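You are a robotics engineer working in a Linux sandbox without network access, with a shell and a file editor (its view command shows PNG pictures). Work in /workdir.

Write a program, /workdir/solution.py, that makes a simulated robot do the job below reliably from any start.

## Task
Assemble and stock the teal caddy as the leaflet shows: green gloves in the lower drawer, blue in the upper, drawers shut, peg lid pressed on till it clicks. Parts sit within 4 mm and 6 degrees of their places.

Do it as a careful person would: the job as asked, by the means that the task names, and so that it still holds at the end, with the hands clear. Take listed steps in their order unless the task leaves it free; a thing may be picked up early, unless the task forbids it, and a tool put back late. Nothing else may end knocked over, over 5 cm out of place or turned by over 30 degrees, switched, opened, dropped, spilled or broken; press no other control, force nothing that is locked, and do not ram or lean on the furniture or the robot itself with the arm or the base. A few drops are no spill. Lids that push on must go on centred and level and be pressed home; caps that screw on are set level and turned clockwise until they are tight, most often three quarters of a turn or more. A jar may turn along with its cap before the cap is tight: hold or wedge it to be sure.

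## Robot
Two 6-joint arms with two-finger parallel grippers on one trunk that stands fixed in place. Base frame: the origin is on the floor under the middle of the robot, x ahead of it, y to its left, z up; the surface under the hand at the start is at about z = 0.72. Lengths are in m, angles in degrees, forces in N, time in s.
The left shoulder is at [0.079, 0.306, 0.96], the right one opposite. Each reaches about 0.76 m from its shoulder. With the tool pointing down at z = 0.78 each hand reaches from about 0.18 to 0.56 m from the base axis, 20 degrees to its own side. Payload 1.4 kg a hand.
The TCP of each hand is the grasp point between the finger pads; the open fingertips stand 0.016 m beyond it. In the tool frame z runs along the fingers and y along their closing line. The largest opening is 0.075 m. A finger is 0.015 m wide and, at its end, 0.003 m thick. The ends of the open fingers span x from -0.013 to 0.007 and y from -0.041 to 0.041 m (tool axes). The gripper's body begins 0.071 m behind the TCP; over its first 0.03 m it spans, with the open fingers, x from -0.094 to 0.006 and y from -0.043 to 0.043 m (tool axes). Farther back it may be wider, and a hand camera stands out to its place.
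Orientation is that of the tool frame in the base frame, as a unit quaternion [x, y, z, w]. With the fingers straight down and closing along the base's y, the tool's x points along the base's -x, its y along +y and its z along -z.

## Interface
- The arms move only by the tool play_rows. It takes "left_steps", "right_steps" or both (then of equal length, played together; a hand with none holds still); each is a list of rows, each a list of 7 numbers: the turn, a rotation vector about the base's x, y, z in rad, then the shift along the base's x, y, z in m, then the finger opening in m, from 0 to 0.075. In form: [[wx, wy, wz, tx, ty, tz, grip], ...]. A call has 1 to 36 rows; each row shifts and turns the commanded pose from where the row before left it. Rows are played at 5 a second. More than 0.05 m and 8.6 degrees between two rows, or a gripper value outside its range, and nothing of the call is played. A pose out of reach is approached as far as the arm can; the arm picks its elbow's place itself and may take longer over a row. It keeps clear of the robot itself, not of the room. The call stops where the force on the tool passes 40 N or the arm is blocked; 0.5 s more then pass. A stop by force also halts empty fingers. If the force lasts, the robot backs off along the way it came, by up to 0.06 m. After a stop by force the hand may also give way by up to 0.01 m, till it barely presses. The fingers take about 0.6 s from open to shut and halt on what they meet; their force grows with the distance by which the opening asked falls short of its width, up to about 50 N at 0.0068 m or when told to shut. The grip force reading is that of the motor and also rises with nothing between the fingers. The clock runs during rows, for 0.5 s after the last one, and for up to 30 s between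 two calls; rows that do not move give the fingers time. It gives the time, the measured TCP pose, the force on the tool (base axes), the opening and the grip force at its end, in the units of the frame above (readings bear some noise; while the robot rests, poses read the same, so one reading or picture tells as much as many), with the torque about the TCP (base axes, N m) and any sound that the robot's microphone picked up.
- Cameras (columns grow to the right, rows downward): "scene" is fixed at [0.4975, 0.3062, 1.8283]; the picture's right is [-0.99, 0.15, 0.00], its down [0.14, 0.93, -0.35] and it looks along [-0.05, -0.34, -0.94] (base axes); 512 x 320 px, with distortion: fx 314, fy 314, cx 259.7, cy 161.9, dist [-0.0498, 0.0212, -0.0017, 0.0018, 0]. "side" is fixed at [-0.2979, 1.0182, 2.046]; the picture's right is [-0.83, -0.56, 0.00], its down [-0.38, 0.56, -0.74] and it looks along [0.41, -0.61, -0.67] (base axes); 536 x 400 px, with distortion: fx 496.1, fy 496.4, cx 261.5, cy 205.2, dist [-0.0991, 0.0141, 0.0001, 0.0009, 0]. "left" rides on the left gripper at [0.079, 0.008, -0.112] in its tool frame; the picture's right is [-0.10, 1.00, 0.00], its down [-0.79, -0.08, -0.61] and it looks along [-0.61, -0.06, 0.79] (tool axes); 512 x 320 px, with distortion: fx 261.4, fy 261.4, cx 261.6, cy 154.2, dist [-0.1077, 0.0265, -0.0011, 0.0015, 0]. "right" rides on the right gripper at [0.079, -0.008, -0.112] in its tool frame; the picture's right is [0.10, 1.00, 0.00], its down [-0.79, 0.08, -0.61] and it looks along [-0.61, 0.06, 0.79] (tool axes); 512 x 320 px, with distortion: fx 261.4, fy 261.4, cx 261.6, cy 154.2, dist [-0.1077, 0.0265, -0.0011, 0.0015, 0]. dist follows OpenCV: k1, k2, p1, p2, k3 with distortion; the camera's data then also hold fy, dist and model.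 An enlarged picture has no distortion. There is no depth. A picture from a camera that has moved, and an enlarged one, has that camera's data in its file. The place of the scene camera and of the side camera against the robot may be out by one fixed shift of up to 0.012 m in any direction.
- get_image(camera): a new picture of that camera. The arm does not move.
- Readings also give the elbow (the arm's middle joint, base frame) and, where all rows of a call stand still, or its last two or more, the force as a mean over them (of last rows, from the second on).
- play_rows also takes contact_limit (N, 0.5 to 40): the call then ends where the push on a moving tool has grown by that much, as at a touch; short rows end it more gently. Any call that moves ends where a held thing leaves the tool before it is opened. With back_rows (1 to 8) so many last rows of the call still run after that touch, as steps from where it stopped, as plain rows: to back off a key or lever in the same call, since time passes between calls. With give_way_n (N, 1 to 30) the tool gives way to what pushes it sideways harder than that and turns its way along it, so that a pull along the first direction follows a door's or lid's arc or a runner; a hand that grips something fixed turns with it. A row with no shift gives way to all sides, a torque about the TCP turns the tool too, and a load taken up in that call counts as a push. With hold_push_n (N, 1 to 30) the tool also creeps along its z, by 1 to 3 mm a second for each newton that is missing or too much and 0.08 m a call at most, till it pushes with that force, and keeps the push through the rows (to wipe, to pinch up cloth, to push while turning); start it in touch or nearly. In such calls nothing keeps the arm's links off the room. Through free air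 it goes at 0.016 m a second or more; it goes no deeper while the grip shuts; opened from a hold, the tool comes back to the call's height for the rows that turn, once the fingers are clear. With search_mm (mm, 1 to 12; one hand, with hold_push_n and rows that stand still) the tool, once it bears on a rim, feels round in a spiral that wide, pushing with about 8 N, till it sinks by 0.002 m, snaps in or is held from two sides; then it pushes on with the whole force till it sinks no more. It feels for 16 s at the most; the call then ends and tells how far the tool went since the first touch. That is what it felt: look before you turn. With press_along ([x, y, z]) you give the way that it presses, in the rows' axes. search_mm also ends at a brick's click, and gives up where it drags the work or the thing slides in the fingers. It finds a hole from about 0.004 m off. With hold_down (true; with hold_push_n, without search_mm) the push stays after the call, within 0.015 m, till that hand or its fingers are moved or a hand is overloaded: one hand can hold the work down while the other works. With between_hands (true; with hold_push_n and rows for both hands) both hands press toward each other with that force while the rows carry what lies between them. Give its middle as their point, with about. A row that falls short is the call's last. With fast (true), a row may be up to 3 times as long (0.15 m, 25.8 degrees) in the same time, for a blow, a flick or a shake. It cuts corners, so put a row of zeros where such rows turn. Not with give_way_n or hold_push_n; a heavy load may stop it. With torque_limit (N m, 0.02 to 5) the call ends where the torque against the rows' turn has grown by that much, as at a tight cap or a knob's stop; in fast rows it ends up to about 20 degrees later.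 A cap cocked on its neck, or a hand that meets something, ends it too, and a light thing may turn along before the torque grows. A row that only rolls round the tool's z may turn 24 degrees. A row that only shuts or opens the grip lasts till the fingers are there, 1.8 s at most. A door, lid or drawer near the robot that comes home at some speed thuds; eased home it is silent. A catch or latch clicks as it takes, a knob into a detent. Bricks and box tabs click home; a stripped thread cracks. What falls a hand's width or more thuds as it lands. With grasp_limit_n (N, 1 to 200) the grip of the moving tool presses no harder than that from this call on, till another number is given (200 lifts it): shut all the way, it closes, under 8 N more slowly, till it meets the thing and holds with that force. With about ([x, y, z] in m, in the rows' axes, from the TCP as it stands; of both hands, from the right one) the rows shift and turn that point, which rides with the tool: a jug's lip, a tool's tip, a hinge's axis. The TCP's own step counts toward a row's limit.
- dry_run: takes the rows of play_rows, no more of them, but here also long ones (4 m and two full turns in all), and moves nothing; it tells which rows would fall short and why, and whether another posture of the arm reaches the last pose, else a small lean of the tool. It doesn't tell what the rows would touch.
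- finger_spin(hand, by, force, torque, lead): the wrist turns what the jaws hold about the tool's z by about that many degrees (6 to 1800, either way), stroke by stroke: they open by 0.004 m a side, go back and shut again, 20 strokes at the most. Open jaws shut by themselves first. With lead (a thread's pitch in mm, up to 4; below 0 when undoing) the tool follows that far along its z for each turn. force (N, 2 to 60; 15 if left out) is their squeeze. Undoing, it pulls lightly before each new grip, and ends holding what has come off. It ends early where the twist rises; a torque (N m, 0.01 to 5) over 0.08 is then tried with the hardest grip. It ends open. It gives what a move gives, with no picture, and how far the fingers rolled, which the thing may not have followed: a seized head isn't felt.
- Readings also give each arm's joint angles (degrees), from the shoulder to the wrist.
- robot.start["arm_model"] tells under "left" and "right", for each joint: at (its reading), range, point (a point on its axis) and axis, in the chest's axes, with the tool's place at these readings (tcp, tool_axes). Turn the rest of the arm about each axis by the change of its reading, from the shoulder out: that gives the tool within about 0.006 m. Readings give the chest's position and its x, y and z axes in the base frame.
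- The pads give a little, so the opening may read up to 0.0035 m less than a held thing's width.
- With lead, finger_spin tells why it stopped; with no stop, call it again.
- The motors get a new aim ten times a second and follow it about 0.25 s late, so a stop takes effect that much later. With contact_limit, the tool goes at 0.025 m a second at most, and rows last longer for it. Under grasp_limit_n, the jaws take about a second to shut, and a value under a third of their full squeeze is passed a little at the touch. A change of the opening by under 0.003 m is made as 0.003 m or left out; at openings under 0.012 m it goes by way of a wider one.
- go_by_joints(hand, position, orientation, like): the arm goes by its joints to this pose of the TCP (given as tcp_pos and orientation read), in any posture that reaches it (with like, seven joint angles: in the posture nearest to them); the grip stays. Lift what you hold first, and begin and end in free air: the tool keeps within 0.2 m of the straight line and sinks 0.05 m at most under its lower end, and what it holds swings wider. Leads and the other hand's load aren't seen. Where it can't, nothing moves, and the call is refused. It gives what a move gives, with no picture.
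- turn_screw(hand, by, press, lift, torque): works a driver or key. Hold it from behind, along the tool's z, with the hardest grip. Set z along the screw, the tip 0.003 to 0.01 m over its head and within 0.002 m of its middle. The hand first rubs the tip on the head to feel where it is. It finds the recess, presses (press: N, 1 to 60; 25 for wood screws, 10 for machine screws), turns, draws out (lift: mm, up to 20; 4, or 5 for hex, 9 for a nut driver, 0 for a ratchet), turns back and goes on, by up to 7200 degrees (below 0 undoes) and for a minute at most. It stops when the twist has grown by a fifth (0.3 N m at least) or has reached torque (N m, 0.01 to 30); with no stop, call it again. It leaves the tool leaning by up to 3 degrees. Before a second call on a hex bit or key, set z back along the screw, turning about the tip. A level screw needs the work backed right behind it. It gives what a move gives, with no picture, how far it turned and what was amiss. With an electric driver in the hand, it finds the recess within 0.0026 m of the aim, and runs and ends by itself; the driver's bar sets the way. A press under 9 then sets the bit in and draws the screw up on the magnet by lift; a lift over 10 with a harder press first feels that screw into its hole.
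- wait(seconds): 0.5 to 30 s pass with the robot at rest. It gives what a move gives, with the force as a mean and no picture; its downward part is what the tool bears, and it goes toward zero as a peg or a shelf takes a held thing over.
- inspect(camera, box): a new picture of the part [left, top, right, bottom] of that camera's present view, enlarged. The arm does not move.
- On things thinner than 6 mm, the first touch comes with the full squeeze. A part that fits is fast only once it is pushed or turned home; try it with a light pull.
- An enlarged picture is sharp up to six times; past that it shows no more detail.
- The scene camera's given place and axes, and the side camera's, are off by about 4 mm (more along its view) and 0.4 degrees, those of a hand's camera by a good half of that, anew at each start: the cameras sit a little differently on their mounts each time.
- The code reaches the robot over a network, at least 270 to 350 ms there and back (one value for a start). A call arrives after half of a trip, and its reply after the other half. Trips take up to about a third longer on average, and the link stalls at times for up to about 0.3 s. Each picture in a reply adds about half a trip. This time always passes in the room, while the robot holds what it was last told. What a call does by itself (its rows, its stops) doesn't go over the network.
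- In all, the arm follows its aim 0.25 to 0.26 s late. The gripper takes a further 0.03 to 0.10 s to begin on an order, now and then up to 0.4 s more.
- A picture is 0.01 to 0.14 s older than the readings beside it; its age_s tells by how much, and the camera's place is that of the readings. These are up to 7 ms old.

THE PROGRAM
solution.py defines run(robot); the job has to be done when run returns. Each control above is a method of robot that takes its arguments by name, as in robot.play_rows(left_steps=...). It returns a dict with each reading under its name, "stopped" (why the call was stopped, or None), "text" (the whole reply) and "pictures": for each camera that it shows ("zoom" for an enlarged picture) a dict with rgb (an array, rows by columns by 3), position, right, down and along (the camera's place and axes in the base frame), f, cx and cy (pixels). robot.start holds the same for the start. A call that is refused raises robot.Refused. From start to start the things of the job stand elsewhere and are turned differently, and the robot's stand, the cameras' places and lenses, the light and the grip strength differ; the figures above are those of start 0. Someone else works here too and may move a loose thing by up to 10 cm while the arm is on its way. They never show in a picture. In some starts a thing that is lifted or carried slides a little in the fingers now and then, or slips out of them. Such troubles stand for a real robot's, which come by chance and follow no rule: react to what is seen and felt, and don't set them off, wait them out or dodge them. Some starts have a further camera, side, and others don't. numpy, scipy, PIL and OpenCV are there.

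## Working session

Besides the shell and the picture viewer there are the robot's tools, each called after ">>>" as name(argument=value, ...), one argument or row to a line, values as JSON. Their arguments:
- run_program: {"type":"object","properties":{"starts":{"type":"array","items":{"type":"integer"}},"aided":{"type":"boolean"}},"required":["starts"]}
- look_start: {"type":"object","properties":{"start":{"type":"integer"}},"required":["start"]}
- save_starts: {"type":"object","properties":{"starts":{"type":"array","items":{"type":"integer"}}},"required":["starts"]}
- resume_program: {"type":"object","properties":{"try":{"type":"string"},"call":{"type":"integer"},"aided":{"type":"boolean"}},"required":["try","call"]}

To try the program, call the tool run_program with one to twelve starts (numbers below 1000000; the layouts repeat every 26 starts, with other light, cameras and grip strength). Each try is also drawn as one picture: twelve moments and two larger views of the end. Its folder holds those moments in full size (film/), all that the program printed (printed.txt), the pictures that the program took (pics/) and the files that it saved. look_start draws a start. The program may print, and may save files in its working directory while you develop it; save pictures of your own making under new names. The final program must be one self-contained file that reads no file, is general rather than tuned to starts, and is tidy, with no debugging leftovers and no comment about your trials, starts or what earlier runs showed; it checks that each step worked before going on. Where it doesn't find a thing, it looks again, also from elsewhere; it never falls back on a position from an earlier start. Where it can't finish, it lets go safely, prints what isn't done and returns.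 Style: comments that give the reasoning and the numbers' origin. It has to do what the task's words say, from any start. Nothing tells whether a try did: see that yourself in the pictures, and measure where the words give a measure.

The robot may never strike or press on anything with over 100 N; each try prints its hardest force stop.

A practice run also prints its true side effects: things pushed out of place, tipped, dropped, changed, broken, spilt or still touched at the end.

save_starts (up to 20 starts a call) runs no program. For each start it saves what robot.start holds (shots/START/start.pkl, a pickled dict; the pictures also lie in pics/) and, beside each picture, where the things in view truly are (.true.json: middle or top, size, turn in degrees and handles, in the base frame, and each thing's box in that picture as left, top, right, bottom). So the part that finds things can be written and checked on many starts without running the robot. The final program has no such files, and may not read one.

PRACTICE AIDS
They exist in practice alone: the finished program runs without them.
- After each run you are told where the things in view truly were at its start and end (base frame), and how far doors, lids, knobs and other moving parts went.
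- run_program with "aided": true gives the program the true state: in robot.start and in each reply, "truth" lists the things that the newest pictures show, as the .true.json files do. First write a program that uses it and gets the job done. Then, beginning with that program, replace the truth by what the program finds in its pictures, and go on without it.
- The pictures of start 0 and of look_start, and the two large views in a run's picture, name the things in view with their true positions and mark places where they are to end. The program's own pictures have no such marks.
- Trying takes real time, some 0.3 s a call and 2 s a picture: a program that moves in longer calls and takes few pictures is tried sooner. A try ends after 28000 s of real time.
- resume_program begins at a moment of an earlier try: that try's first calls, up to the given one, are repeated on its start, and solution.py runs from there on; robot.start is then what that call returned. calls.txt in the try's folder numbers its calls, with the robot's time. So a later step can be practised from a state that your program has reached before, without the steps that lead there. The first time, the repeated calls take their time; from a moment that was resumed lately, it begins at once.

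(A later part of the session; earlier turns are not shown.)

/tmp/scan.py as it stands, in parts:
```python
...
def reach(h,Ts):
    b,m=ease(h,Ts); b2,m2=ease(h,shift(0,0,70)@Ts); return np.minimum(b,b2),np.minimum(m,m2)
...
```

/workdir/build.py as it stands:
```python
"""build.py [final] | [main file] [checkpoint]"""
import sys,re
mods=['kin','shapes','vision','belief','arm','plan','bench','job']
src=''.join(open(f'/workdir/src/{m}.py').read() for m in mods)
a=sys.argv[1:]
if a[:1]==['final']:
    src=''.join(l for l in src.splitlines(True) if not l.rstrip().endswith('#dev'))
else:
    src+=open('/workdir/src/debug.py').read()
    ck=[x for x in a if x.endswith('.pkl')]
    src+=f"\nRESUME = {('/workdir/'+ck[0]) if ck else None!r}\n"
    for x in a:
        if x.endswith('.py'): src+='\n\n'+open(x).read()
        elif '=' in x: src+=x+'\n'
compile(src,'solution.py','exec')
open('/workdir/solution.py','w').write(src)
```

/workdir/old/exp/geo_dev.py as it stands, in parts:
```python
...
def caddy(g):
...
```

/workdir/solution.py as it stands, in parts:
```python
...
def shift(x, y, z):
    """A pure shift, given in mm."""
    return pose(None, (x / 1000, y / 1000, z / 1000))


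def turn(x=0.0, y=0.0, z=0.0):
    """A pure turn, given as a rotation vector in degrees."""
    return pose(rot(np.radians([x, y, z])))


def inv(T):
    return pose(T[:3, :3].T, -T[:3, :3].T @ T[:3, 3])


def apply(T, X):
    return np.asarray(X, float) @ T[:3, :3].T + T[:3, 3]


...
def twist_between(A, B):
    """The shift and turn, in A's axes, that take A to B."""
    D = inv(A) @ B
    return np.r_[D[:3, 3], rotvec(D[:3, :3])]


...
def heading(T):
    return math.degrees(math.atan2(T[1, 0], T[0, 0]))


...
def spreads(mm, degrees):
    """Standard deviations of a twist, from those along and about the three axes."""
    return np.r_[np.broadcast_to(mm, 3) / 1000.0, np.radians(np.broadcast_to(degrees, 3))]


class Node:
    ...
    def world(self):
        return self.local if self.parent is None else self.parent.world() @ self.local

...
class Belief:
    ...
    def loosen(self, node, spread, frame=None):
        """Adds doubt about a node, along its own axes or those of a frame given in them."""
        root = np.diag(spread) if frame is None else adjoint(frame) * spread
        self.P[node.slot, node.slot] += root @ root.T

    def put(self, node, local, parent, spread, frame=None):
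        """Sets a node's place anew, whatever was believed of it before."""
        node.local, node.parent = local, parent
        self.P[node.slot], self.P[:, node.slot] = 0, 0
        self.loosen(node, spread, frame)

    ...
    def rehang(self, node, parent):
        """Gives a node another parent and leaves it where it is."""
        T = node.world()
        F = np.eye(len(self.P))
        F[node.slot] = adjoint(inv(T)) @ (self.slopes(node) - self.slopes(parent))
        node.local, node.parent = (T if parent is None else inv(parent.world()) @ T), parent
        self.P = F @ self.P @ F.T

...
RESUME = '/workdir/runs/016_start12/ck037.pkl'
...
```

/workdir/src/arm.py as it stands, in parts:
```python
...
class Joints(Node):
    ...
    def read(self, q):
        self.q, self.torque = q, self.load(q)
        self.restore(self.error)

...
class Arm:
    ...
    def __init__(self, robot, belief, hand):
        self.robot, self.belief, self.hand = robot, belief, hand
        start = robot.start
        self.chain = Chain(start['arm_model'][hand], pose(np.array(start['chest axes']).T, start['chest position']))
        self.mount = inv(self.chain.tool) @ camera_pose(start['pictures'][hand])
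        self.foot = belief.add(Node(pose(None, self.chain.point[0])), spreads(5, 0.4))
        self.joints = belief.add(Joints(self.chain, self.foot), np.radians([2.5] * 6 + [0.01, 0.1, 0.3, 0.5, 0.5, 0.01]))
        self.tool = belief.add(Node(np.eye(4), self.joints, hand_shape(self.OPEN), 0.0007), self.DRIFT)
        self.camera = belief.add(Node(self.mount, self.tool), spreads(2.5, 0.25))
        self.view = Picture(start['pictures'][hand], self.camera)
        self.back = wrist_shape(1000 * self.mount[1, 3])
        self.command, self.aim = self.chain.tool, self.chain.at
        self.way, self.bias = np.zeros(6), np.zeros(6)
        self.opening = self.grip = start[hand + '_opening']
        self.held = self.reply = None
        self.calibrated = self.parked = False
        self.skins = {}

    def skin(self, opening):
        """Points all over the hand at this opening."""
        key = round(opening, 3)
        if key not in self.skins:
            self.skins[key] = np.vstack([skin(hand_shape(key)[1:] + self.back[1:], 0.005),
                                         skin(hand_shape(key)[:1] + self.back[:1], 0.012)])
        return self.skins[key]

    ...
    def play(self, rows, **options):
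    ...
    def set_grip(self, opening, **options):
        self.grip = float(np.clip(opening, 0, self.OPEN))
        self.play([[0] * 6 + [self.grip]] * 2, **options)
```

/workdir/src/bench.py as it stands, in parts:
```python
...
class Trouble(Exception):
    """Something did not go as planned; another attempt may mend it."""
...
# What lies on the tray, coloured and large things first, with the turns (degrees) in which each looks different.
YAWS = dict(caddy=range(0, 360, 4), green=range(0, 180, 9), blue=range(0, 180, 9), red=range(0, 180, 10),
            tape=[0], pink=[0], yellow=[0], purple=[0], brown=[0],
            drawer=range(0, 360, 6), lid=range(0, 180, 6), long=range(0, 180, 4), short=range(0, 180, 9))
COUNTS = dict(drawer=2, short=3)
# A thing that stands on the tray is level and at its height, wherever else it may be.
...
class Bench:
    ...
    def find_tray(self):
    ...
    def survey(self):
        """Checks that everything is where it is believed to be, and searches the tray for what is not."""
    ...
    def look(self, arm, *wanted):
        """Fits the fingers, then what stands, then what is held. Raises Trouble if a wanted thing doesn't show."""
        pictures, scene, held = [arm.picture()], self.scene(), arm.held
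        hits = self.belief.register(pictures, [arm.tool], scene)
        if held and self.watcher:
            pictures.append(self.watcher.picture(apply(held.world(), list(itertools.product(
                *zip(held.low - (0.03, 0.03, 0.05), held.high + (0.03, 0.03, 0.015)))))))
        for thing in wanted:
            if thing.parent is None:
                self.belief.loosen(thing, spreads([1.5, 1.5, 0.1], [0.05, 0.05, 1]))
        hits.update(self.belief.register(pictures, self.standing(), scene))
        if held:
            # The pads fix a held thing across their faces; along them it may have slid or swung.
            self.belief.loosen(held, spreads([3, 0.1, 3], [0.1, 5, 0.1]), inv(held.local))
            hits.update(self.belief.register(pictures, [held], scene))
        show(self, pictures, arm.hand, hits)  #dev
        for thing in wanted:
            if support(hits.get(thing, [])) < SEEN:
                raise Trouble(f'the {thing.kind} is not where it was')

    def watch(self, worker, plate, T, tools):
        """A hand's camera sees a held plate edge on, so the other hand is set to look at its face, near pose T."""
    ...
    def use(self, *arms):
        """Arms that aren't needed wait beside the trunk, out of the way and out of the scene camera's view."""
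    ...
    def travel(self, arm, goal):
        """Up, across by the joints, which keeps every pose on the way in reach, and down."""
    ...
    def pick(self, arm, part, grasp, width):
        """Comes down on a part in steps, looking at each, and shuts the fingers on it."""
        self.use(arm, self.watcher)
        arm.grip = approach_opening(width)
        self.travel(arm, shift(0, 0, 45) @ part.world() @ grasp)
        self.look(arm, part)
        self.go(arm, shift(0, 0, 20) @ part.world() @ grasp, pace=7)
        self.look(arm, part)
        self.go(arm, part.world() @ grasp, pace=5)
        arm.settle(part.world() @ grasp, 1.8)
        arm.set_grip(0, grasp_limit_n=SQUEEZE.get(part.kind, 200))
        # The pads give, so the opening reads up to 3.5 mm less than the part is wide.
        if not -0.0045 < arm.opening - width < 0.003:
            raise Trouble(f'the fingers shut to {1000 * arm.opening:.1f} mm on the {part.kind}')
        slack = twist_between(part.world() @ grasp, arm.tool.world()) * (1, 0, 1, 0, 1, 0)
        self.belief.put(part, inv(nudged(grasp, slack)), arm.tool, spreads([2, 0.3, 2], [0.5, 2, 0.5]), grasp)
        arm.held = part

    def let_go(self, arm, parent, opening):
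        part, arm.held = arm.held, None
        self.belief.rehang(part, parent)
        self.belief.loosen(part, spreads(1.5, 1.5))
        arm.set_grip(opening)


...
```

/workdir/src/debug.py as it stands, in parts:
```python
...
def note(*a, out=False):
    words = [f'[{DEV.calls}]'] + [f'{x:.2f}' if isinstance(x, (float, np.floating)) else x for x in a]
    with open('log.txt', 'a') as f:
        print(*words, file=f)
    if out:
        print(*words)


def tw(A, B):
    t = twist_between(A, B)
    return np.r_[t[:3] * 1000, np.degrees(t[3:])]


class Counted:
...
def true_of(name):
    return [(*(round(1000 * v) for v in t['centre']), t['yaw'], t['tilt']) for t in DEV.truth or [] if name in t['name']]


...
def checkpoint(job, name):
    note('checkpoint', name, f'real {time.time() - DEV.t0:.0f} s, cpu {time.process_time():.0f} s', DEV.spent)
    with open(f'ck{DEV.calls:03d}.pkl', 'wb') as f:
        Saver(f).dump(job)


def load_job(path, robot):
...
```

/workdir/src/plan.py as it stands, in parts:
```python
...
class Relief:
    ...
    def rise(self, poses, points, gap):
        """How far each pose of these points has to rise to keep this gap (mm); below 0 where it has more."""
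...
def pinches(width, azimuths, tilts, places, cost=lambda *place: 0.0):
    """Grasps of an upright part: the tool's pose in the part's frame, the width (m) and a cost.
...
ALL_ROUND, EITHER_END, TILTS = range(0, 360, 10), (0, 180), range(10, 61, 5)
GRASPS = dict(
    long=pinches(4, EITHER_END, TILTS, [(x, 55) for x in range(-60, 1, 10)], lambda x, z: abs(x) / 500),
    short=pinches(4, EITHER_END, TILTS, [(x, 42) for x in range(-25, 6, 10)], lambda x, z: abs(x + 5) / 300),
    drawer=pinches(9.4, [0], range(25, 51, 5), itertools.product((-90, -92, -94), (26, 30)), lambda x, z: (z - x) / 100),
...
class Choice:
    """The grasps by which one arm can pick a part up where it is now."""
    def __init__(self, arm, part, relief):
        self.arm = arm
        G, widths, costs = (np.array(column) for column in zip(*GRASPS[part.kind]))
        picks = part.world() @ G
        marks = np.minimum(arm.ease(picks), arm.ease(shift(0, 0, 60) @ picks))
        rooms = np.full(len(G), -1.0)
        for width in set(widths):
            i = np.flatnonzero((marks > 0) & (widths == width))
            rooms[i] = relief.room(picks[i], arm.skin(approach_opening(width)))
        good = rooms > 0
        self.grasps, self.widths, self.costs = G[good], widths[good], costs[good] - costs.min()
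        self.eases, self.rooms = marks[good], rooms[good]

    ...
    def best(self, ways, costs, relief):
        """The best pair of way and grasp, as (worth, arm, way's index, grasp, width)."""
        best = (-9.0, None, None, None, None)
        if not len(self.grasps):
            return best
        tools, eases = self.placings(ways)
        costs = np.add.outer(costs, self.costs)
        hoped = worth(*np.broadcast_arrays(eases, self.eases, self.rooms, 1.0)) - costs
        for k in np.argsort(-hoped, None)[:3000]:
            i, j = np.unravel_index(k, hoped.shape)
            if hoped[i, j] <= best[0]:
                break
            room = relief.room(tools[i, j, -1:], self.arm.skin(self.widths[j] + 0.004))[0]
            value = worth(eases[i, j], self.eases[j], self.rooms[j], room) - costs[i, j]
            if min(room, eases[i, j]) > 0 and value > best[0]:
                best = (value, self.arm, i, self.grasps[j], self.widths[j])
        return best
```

>>> resume_program(
  try="016_start12",
  call=37,
  aided=true,
)

```text
start 12: the program ran to its end; ended at 116 s after 18 calls; force stops 0; side effects: org long is still touched; picture: runs/017_start12/film.png
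truly, at the start (base frame, m): long divider middle [0.57, -0.21, 0.753], turned 0.0 degrees; short divider middle [0.405, -0.07, 0.747], turned -90.0 degrees; short divider middle [0.405, -0.112, 0.747], turned -90.0 degrees; short divider middle [0.405, -0.154, 0.747], turned -90.0 degrees; white drawer middle [0.565, 0.32, 0.746], turned -90.0 degrees; white drawer middle [0.565, 0.193, 0.746], turned -90.0 degrees; green glove bundle middle [0.38, 0.325, 0.734], turned -90.0 degrees; blue glove bundle middle [0.38, 0.23, 0.734], turned -90.0 degrees; plaster tape roll middle [0.355, 0.15, 0.736], turned -90.0 degrees; pink lotion bottle middle [0.43, -0.335, 0.78], turned -90.0 degrees; red dressing carton middle [0.43, -0.255, 0.764], turned -90.0 degrees; brown antiseptic bottle middle [0.345, -0.205, 0.763], turned -90.0 degrees; yellow cotton bud tub middle [0.345, -0.27, 0.764], turned -90.0 degrees; purple gauze roll middle [0.345, -0.34, 0.761], turned -90.0 degrees; peg lid middle [0.575, -0.31, 0.746], turned -90.0 degrees; grey parts tray middle [0.48, -0.005, 0.729], turned -90.0 degrees
truly, at the end (base frame, m): long divider middle [0.565, -0.069, 0.757], turned 90.0 degrees; short divider middle [0.405, -0.07, 0.747], turned -90.0 degrees; short divider middle [0.405, -0.112, 0.747], turned -90.0 degrees; short divider middle [0.405, -0.154, 0.747], turned -90.0 degrees; white drawer middle [0.565, 0.32, 0.746], turned -90.0 degrees; white drawer middle [0.565, 0.193, 0.746], turned -90.0 degrees; green glove bundle middle [0.38, 0.325, 0.734], turned -90.0 degrees; blue glove bundle middle [0.38, 0.23, 0.734], turned -90.0 degrees; plaster tape roll middle [0.355, 0.15, 0.736], turned -90.0 degrees; pink lotion bottle middle [0.43, -0.335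, 0.78], turned -90.0 degrees; red dressing carton middle [0.43, -0.255, 0.764], turned -90.0 degrees; brown antiseptic bottle middle [0.345, -0.205, 0.763], turned -90.0 degrees; yellow cotton bud tub middle [0.345, -0.27, 0.764], turned -90.0 degrees; purple gauze roll middle [0.345, -0.34, 0.761], turned -90.0 degrees; peg lid middle [0.575, -0.31, 0.746], turned -90.0 degrees; teal caddy middle [0.565, -0.017, 0.776], turned -90.0 degrees
[40] A near [-82.74   0.77  62.7 ] far [68.18 -0.02 57.86] roll 0.01 hand [-0.43  0.14 -0.62] F [-2.1, -0.8, 0.6] [(564, -74, 816, 90.0, 2)] [(565, -17, 776, -90.0, 0)]
[43] advanced near [-76.61   1.2   58.95] far [74.28  0.06 53.4 ] roll -0.08 hand [-0.71 -0.1  -0.42] F [2.5, 0.5, -0.2] [(564, -68, 812, 90.0, 2)] [(565, -17, 776, -90.0, 0)]
[46] down near [-76.02   0.39  37.02] far [74.93  0.35 33.28] roll -0.51 hand [-1.47 -0.2  -0.46] F [1.9, -0.5, -1.0] [(564, -68, 791, 90.0, 1)] [(565, -17, 776, -90.0, 0)]
[49] swept near [-75.56   0.48  35.97] far [75.42  0.49 33.8 ] roll -0.27 hand [-1.45 -0.08 -0.44] F [2.7, 1.7, -0.3] [(564, -68, 791, 90.0, 1)] [(565, -17, 776, -90.0, 0)]
[52] half near [-75.88   0.38  17.62] far [75.12  0.47 17.25] roll -0.19 hand [-1.84 -0.09 -0.43] F [7.3, 0.8, -1.1] [(564, -69, 774, 90.0, 0)] [(565, -17, 776, -90.0, 0)]
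[55] bottom near [-75.49   0.21   0.55] far [75.5   0.31  1.16] roll -0.36 hand [-1.86 -0.16 -0.17] F [2.3, 0.3, 1.0] [(565, -69, 757, 90.0, 0)] [(565, -17, 776, -90.0, 0)]
```

```bash
cd /workdir && python3 - <<'EOF'
s=open('src/plan.py').read()
s=s.replace("long=pinches(4, EITHER_END,","long=pinches(4, [0],").replace("short=pinches(4, EITHER_END,","short=pinches(4, [0],")
s=s.replace("(worth, arm, way's index, grasp, width)","(worth, way's index, grasp, width)").replace("best = (-9.0, None, None, None, None)","best = (-9.0, None, None, None)").replace("best = (value, self.arm, i, self.grasps[j], self.widths[j])","best = (value, i, self.grasps[j], self.widths[j])")
s=s.replace("        self.arm = arm\n        G,","        self.arm, self.part = arm, part\n        G,")
s=s.replace("self.arm.skin(self.widths[j] + 0.004))[0]","self.arm.skin(self.widths[j] + 0.005))[0]")
open('src/plan.py','w').write(s)
s=open('src/bench.py').read()
a=s.index("YAWS = dict("); b=s.index("COUNTS =")
s=s[:a]+'''YAWS = dict(caddy=range(0, 360, 4), green=range(-90, 90, 9), blue=range(-90, 90, 9), red=range(-90, 90, 10),
            tape=[0], pink=[0], yellow=[0], purple=[0], brown=[0],
            drawer=range(0, 360, 6), lid=range(-90, 90, 6), long=range(-88, 90, 4), short=range(-90, 90, 9))
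'''+s[b:]
s=s.replace("        arm.held = part\n","        arm.held, arm.width = part, width\n")
s=s.replace('''    def let_go(self, arm, parent, opening):
        part, arm.held = arm.held, None
        self.belief.rehang(part, parent)
        self.belief.loosen(part, spreads(1.5, 1.5))
        arm.set_grip(opening)
''','''    def let_go(self, arm, parent):
        part, arm.held = arm.held, None
        self.belief.rehang(part, parent)
        self.belief.loosen(part, spreads(1.5, 1.5))
        # Openings under 12 mm are only reached by way of a wider one.
        arm.set_grip(max(arm.width + 0.007, 0.013))
''')
s=s.replace('''        if held:
            # The pads''','''        if held and (self.watcher or held.kind not in PLATES):
            # The pads''')
s=s.replace("COUNTS = dict(drawer=2, short=3)","COUNTS, PLATES = dict(drawer=2, short=3), ('long', 'short')")
open('src/bench.py','w').write(s)
s=open('src/arm.py').read()
s=s.replace("self.held = self.reply = None","self.held = self.width = self.reply = None")
open('src/arm.py','w').write(s)
EOF
cat > src/job.py <<'EOF'


# ---------------------------------------------------------------- the ways to fit a part

class Fitting:
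    """Brings a held part to its seat. Offsets are poses of the part in the seat's frame."""

    def __init__(self, bench, arm, step, seat, last):
        self.bench, self.arm, self.part, self.step, self.seat, self.last = bench, arm, arm.held, step, seat, last

    @staticmethod
    def ways(step):
        """The ways to end the step, each as a cost, a turn of the seat, and the offsets that the hand has to reach."""
        turns = range(0, 360, 10) if len(YAWS[step.kind]) == 1 else (0, 180)
        return [(0.3 * (yaw != 0), turn(z=yaw), [shift(0, 0, 70), np.eye(4)]) for yaw in turns]

    def tool(self, offset):
        return self.bench.caddy.world() @ self.seat @ offset @ inv(self.part.local)

    def offset(self):
        return inv(self.bench.caddy.world() @ self.seat) @ self.part.world()

    def error(self, offset):
        """The part's shift (mm) and turn (degrees) from this offset."""
        return twist_between(offset, self.offset()) * np.repeat([1000, 180 / math.pi], 3)

    def see(self):
        self.bench.look(self.arm, self.part, self.bench.caddy)
        note('  at', self.error(np.eye(4)), 'in hand', tw(inv(self.bench.grasp), self.part.local), true_of(self.part.kind))  #dev

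    def go(self, *offsets, pace=3, free=False):
        self.bench.go(self.arm, *map(self.tool, offsets), pace=pace, free=free)

    def arrive(self, offset):
        self.bench.travel(self.arm, self.tool(offset))
        self.see()

    def steer(self, offset, within):
        """Goes to an offset in free air and looks, till the part is within these errors of it."""
        for _ in range(4):
            self.go(offset, pace=4, free=True)
            self.see()
            if (np.abs(self.error(offset)) < within).all():
                break

    def clear_height(self):
        """How far over its seat the part is above all that stands round it (mm)."""
        seat = self.bench.caddy.world() @ self.seat
        return 1000 * self.bench.relief().rise([seat], self.part.skin(), 7)[0]

    def run(self):
        top, last = self.clear_height(), 1000 * self.last[2, 3]
        self.arrive(shift(0, 0, max(top, last) + 18))
        self.steer(shift(0, 0, max(top, last + 5)), [1.5, 1.5, 5, 2, 2, 2])
        if top > last + 25:
            self.go(shift(0, 0, last + 10), pace=5, free=True)
            self.see()
        self.go(shift(0, 0, last - 1.5))
        self.see()
        if self.error(self.last)[2] > 5:
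            raise Trouble(f'{self.step.name} rests on something above its place')

    def leave(self):
        self.bench.let_go(self.arm, self.bench.caddy)
        self.bench.go(self.arm, shift(0, 0, 35) @ self.arm.tool.world(), pace=6)


class Gloves(Fitting):
    """The hand is wider than the tower, so it lets the bundle go as low as it gets."""

    @staticmethod
    def ways(step):
        return [(0.1 * (yaw != 0) + h / 30, turn(z=yaw), [shift(0, 0, 110 - 1000 * step.seat[2, 3]), shift(0, 0, h)])
                for yaw in (0, 180) for h in range(0, 60, 4)]


class Plate(Fitting):
    """A divider has 1 mm of play each way. Its far corner goes in first and finds the far wall by touch."""

    @staticmethod
    def ways(step):
        near, _, ribs = step.heights
        return [(0, np.eye(4), [shift(-8, 0, near + 20), shift(0, 0, ribs), np.eye(4)])]

    def at(self, along, across, height, pitch=0.0):
        half = 1000 * self.part.high[0]
        return shift(along - half, across, height) @ turn(y=pitch) @ shift(half, 0, 0)

    def feet(self):
        """The two lower corners in the seat's frame (mm)."""
        return 1000 * apply(self.offset(), [(self.part.low[0], 0, 0), (self.part.high[0], 0, 0)])

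    def sink(self, height, pitch):
        """Goes down to this height; where the plate stays on a wall or rib, rubs it round till it drops in."""
        self.go(self.at(1, 0, height, pitch), pace=2.5)
        for radius in 1.5, 2.5, 3.5, None:
            self.see()
            if self.feet()[:, 2].max() < max(height, 0) + 3:
                return np.abs(self.feet()[:, 1]).max() < 3
            if radius:
                note('  rub', radius)  #dev
                turns = np.arange(17) * math.pi / 4
                self.go(*[self.at(0.5 + 0.6 * radius * math.sin(a / 2), radius * math.sin(a), height, pitch) for a in turns], pace=5)
        return False

    def run(self):
        near, far, ribs = self.step.heights
        # The far corner has to be 4 mm under the far wall's top while the near one is 4 mm over the near wall's.
        pitch = max(1.5, math.degrees((near + 8 - far) / (2000 * self.part.high[0])))
        self.arrive(self.at(-9, 0, near + 20))
        for _ in range(3):
            self.steer(self.at(-5, 0, near + 4, pitch), [2.5, 1, 2.5, 1, 1, 0.8])
            self.go(self.at(1.5, 0, near + 3, pitch), self.at(1.5, 0, near - 2, min(pitch, 3)), pace=2)
            if self.sink(ribs - 8, 0.5) and self.sink(-2.5, 0):
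                return
            self.go(self.at(0, 0, near + 6), pace=4)
        raise Trouble(f'{self.step.name} does not go into its slots')


class Drawer(Fitting):
    """A drawer has 2 mm of play to each side, and the lower one 2.5 mm in height."""

    # The drawer is 147 mm long, so this far out its nose is 12 mm before the tower.
    OUT = -159

    @staticmethod
    def ways(step):
        return [(0, np.eye(4), [shift(Drawer.OUT, 0, 40), shift(Drawer.OUT, 0, 3), np.eye(4)])]

    def at(self, x, height, pitch=0.0):
        return shift(x + 73, 0, height) @ turn(y=pitch) @ shift(-73, 0, 0)

    def run(self):
        lift = self.step.heights[0]
        self.arrive(self.at(self.OUT - 4, lift + 22))
        for _ in range(4):
            self.steer(self.at(self.OUT, lift, 1.5), [5, 1.2, 3, 0.8, 0.8, 0.8])
            self.go(self.at(self.OUT + 22, lift, 1.5), pace=2.5)
            self.see()
            if self.error(np.eye(4))[0] > self.OUT + 17:
                break
        else:
            raise Trouble(f'{self.step.name} does not go into the tower')
        for x in -100, -45, 1:
            self.go(self.at(x, 0.5), pace=5)
            self.see()

    def leave(self):
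        self.bench.let_go(self.arm, self.bench.caddy)
        back = self.bench.caddy.world()[:3, :3] @ (-15, 0, 25)
        self.bench.go(self.arm, shift(*back) @ self.arm.tool.world(), pace=5)


class Lid(Fitting):
    def run(self):
        self.arrive(shift(0, 0, 28))
        self.steer(shift(0, 0, 10), [0.8, 0.8, 3, 0.8, 0.8, 0.6])
        self.go(shift(0, 0, -3), pace=2)
        self.see()
        checkpoint(self.bench, 'lid down')  #dev
        self.arm.play([[0] * 6 + [0]] * 20, hold_push_n=25, press_along=[0, 0, -1])
        note(self.arm.reply['text'])  #dev
        self.see()


# ---------------------------------------------------------------- the leaflet

class Step:
    def __init__(self, name, kind, seat, fitting=Fitting, heights=()):
        self.name, self.kind, self.seat, self.fitting, self.heights = name, kind, seat, fitting, heights


# Seats are in the caddy's frame. A divider's heights over its seat: the near wall, the far wall, the highest ribs.
STEPS = [
    Step('the long divider', 'long', shift(0, -51, 3) @ turn(z=90), Plate, (56.4, 101.5, 45.6)),
    Step('the back divider', 'short', shift(37, -51, 3), Plate, (58, 58.6, 34)),
    Step('the front right divider', 'short', shift(-37, -77, 3), Plate, (36.3, 58, 28)),
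    Step('the front left divider', 'short', shift(-37, -25, 3), Plate, (36.3, 58, 28)),
    Step('the lower drawer', 'drawer', shift(-1.3, 77.5, 3), Drawer, (1.2,)),
    Step('the green gloves', 'green', shift(-1.3, 77.5, 6), Gloves),
    Step('the upper drawer', 'drawer', shift(-1.3, 77.5, 52.7), Drawer, (4,)),
    Step('the blue gloves', 'blue', shift(-1.3, 77.5, 55.7), Gloves),
    Step('the peg lid', 'lid', shift(0, 77.5, 100), Lid),
    Step('the tape roll', 'tape', shift(0, 77.5, 107.6)),
    Step('the purple gauze roll', 'purple', shift(-37, -103, 3)),
    Step('the yellow tub', 'yellow', shift(-37, -51, 3)),
    Step('the brown bottle', 'brown', shift(-37, 1, 3)),
    Step('the red carton', 'red', shift(37, -90, 3)),
    Step('the pink bottle', 'pink', shift(37, -12, 3))]


class Job(Bench):
    def __init__(self, robot):
        super().__init__(robot)
        self.done = []

    def plan(self, step):
        """The best part, arm, grasp and way for a step."""
        ways, relief = step.fitting.ways(step), self.relief()
        poses = [[self.caddy.world() @ step.seat @ S @ offset for offset in offsets] for _, S, offsets in ways]
        options = []
        for part in self.things:
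            if part.kind == step.kind and part not in self.done:
                for arm in self.arms:
                    choice = Choice(arm, part, relief)
                    options.append((*choice.best(poses, [way[0] for way in ways], relief), arm, part))
        value, way, grasp, width, arm, part = max(options, key=lambda option: option[0])
        if way is None:
            raise Trouble(f'neither arm can bring {step.name} to its place')
        note('plan', step.name, arm.hand, value, 'turn', heading(ways[way][1]), 'last', ways[way][2][-1][:3, 3] * 1000, 'at', grasp[:3, 3] * 1000,  #dev
             'azimuth', math.degrees(math.atan2(grasp[1, 2], grasp[0, 2])), 'tilt', math.degrees(math.acos(-grasp[2, 2])))  #dev
        return arm, part, grasp, width, step.seat @ ways[way][1], ways[way][2]

    def carry_out(self, step):
        arm, part, grasp, width, seat, offsets = self.plan(step)
        self.grasp = grasp  #dev
        if step.kind in PLATES:
            self.use(arm, self.watcher)
            poses = [self.caddy.world() @ seat @ offset for offset in [shift(0, 0, 110)] + offsets[:2]]
            self.watch(arm, part, poses[-1], [T @ grasp for T in [shift(0, 0, 60) @ part.world()] + poses])
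        else:
            self.use(arm)
        self.pick(arm, part, grasp, width)
        fitting = step.fitting(self, arm, step, seat, offsets[-1])
        fitting.run()
        fitting.leave()
        self.belief.put(part, seat, self.caddy, spreads(2, 2))
        self.look(arm, part)
        note('done', step.name, fitting.error(np.eye(4)), out=True)  #dev
        self.done.append(part)
EOF
cat > t/a.py <<'EOF'
def run(robot):
    robot = Counted(robot)
    if RESUME:
        job = load_job(RESUME, robot)
    else:
        job = Job(robot)
        job.find_tray()
        job.survey()
    try:
        for step in STEPS[len(job.done):globals().get('UNTIL', 99)]:
            checkpoint(job, step.name)
            job.carry_out(step)
        job.use()
    except Trouble as t:
        note('TROUBLE', t, out=True)
    checkpoint(job, 'end')
EOF
sed -i "s/if name in t\['name'\]\]/if dict(tape='tape', lid='peg lid').get(name, name) in t['name']]/" src/debug.py
python3 build.py t/a.py
cat > /tmp/p1.py <<'EOF'
import sys; sys.path.insert(0,'/workdir')
from dev import *
ns={'__name__':'sol'}; exec(compile(open('/workdir/solution.py').read(),'/workdir/solution.py','exec'),ns); globals().update({k:v for k,v in ns.items() if k[:2]!='__'})
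os.chdir('/tmp/rp'); 
ns['note']=lambda *a,out=False: print(*[f'{x:.2f}' if isinstance(x,(float,np.floating)) else x for x in a])
job=load_job('/workdir/runs/016_start12/ck028.pkl',None); job.done=[]
for st in STEPS:
    t=time.time()
    try: arm,part,grasp,width,seat,off=job.plan(st)
    except Trouble as e: print(e); part=[p for p in job.things if p.kind==st.kind and p not in job.done][0]; seat=st.seat
    part.local,part.parent=seat,job.caddy; job.done.append(part); print('   %.1f'%(time.time()-t))
EOF
python3 /tmp/p1.py
```

```text
neither arm can bring the long divider to its place
   0.2
plan the back divider right 1.34 turn 0.00 last [0. 0. 0.] at [-5.  0. 42.] azimuth 0.00 tilt 35.00
   0.2
plan the front right divider right 1.39 turn 0.00 last [0. 0. 0.] at [-5.  0. 42.] azimuth 0.00 tilt 15.00
   0.1
plan the front left divider left 1.19 turn 0.00 last [0. 0. 0.] at [-15.   0.  42.] azimuth 0.00 tilt 35.00
   0.1
plan the lower drawer left 0.82 turn 0.00 last [0. 0. 0.] at [-94.   0.  30.] azimuth 0.00 tilt 25.00
   0.2
neither arm can bring the green gloves to its place
   0.1
plan the upper drawer left 0.37 turn 0.00 last [0. 0. 0.] at [-94.   0.  26.] azimuth 0.00 tilt 25.00
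   0.1
neither arm can bring the blue gloves to its place
   0.1
plan the peg lid right 1.30 turn 0.00 last [0. 0. 0.] at [ 0.  0. 33.] azimuth 50.00 tilt 50.00
   0.2
plan the tape roll left 1.22 turn 0.00 last [0. 0. 0.] at [ 0.  0. 19.] azimuth -30.00 tilt 30.00
   0.4
plan the purple gauze roll right 1.38 turn 0.00 last [0. 0. 0.] at [ 0.  0. 68.] azimuth 70.00 tilt 20.00
   0.3
plan the yellow tub right 1.36 turn 0.00 last [0. 0. 0.] at [ 0.  0. 74.] azimuth 40.00 tilt 25.00
   0.4
plan the brown bottle right 1.21 turn 0.00 last [0. 0. 0.] at [ 0.  0. 74.] azimuth 90.00 tilt 40.00
   0.7
plan the red carton right 0.86 turn 180.00 last [0. 0. 0.] at [ 3. -0. 74.] azimuth 180.00 tilt 50.00
   0.2
plan the pink bottle right 1.29 turn 0.00 last [0. 0. 0.] at [  0.   0. 106.] azimuth 20.00 tilt 55.00
   0.2
```

```bash
cd /workdir && wc -l src/*.py
```

```text
  175 src/arm.py
  186 src/belief.py
  267 src/bench.py
  111 src/debug.py
  230 src/job.py
  144 src/kin.py
  130 src/plan.py
  162 src/shapes.py
  205 src/vision.py
 1610 total
```

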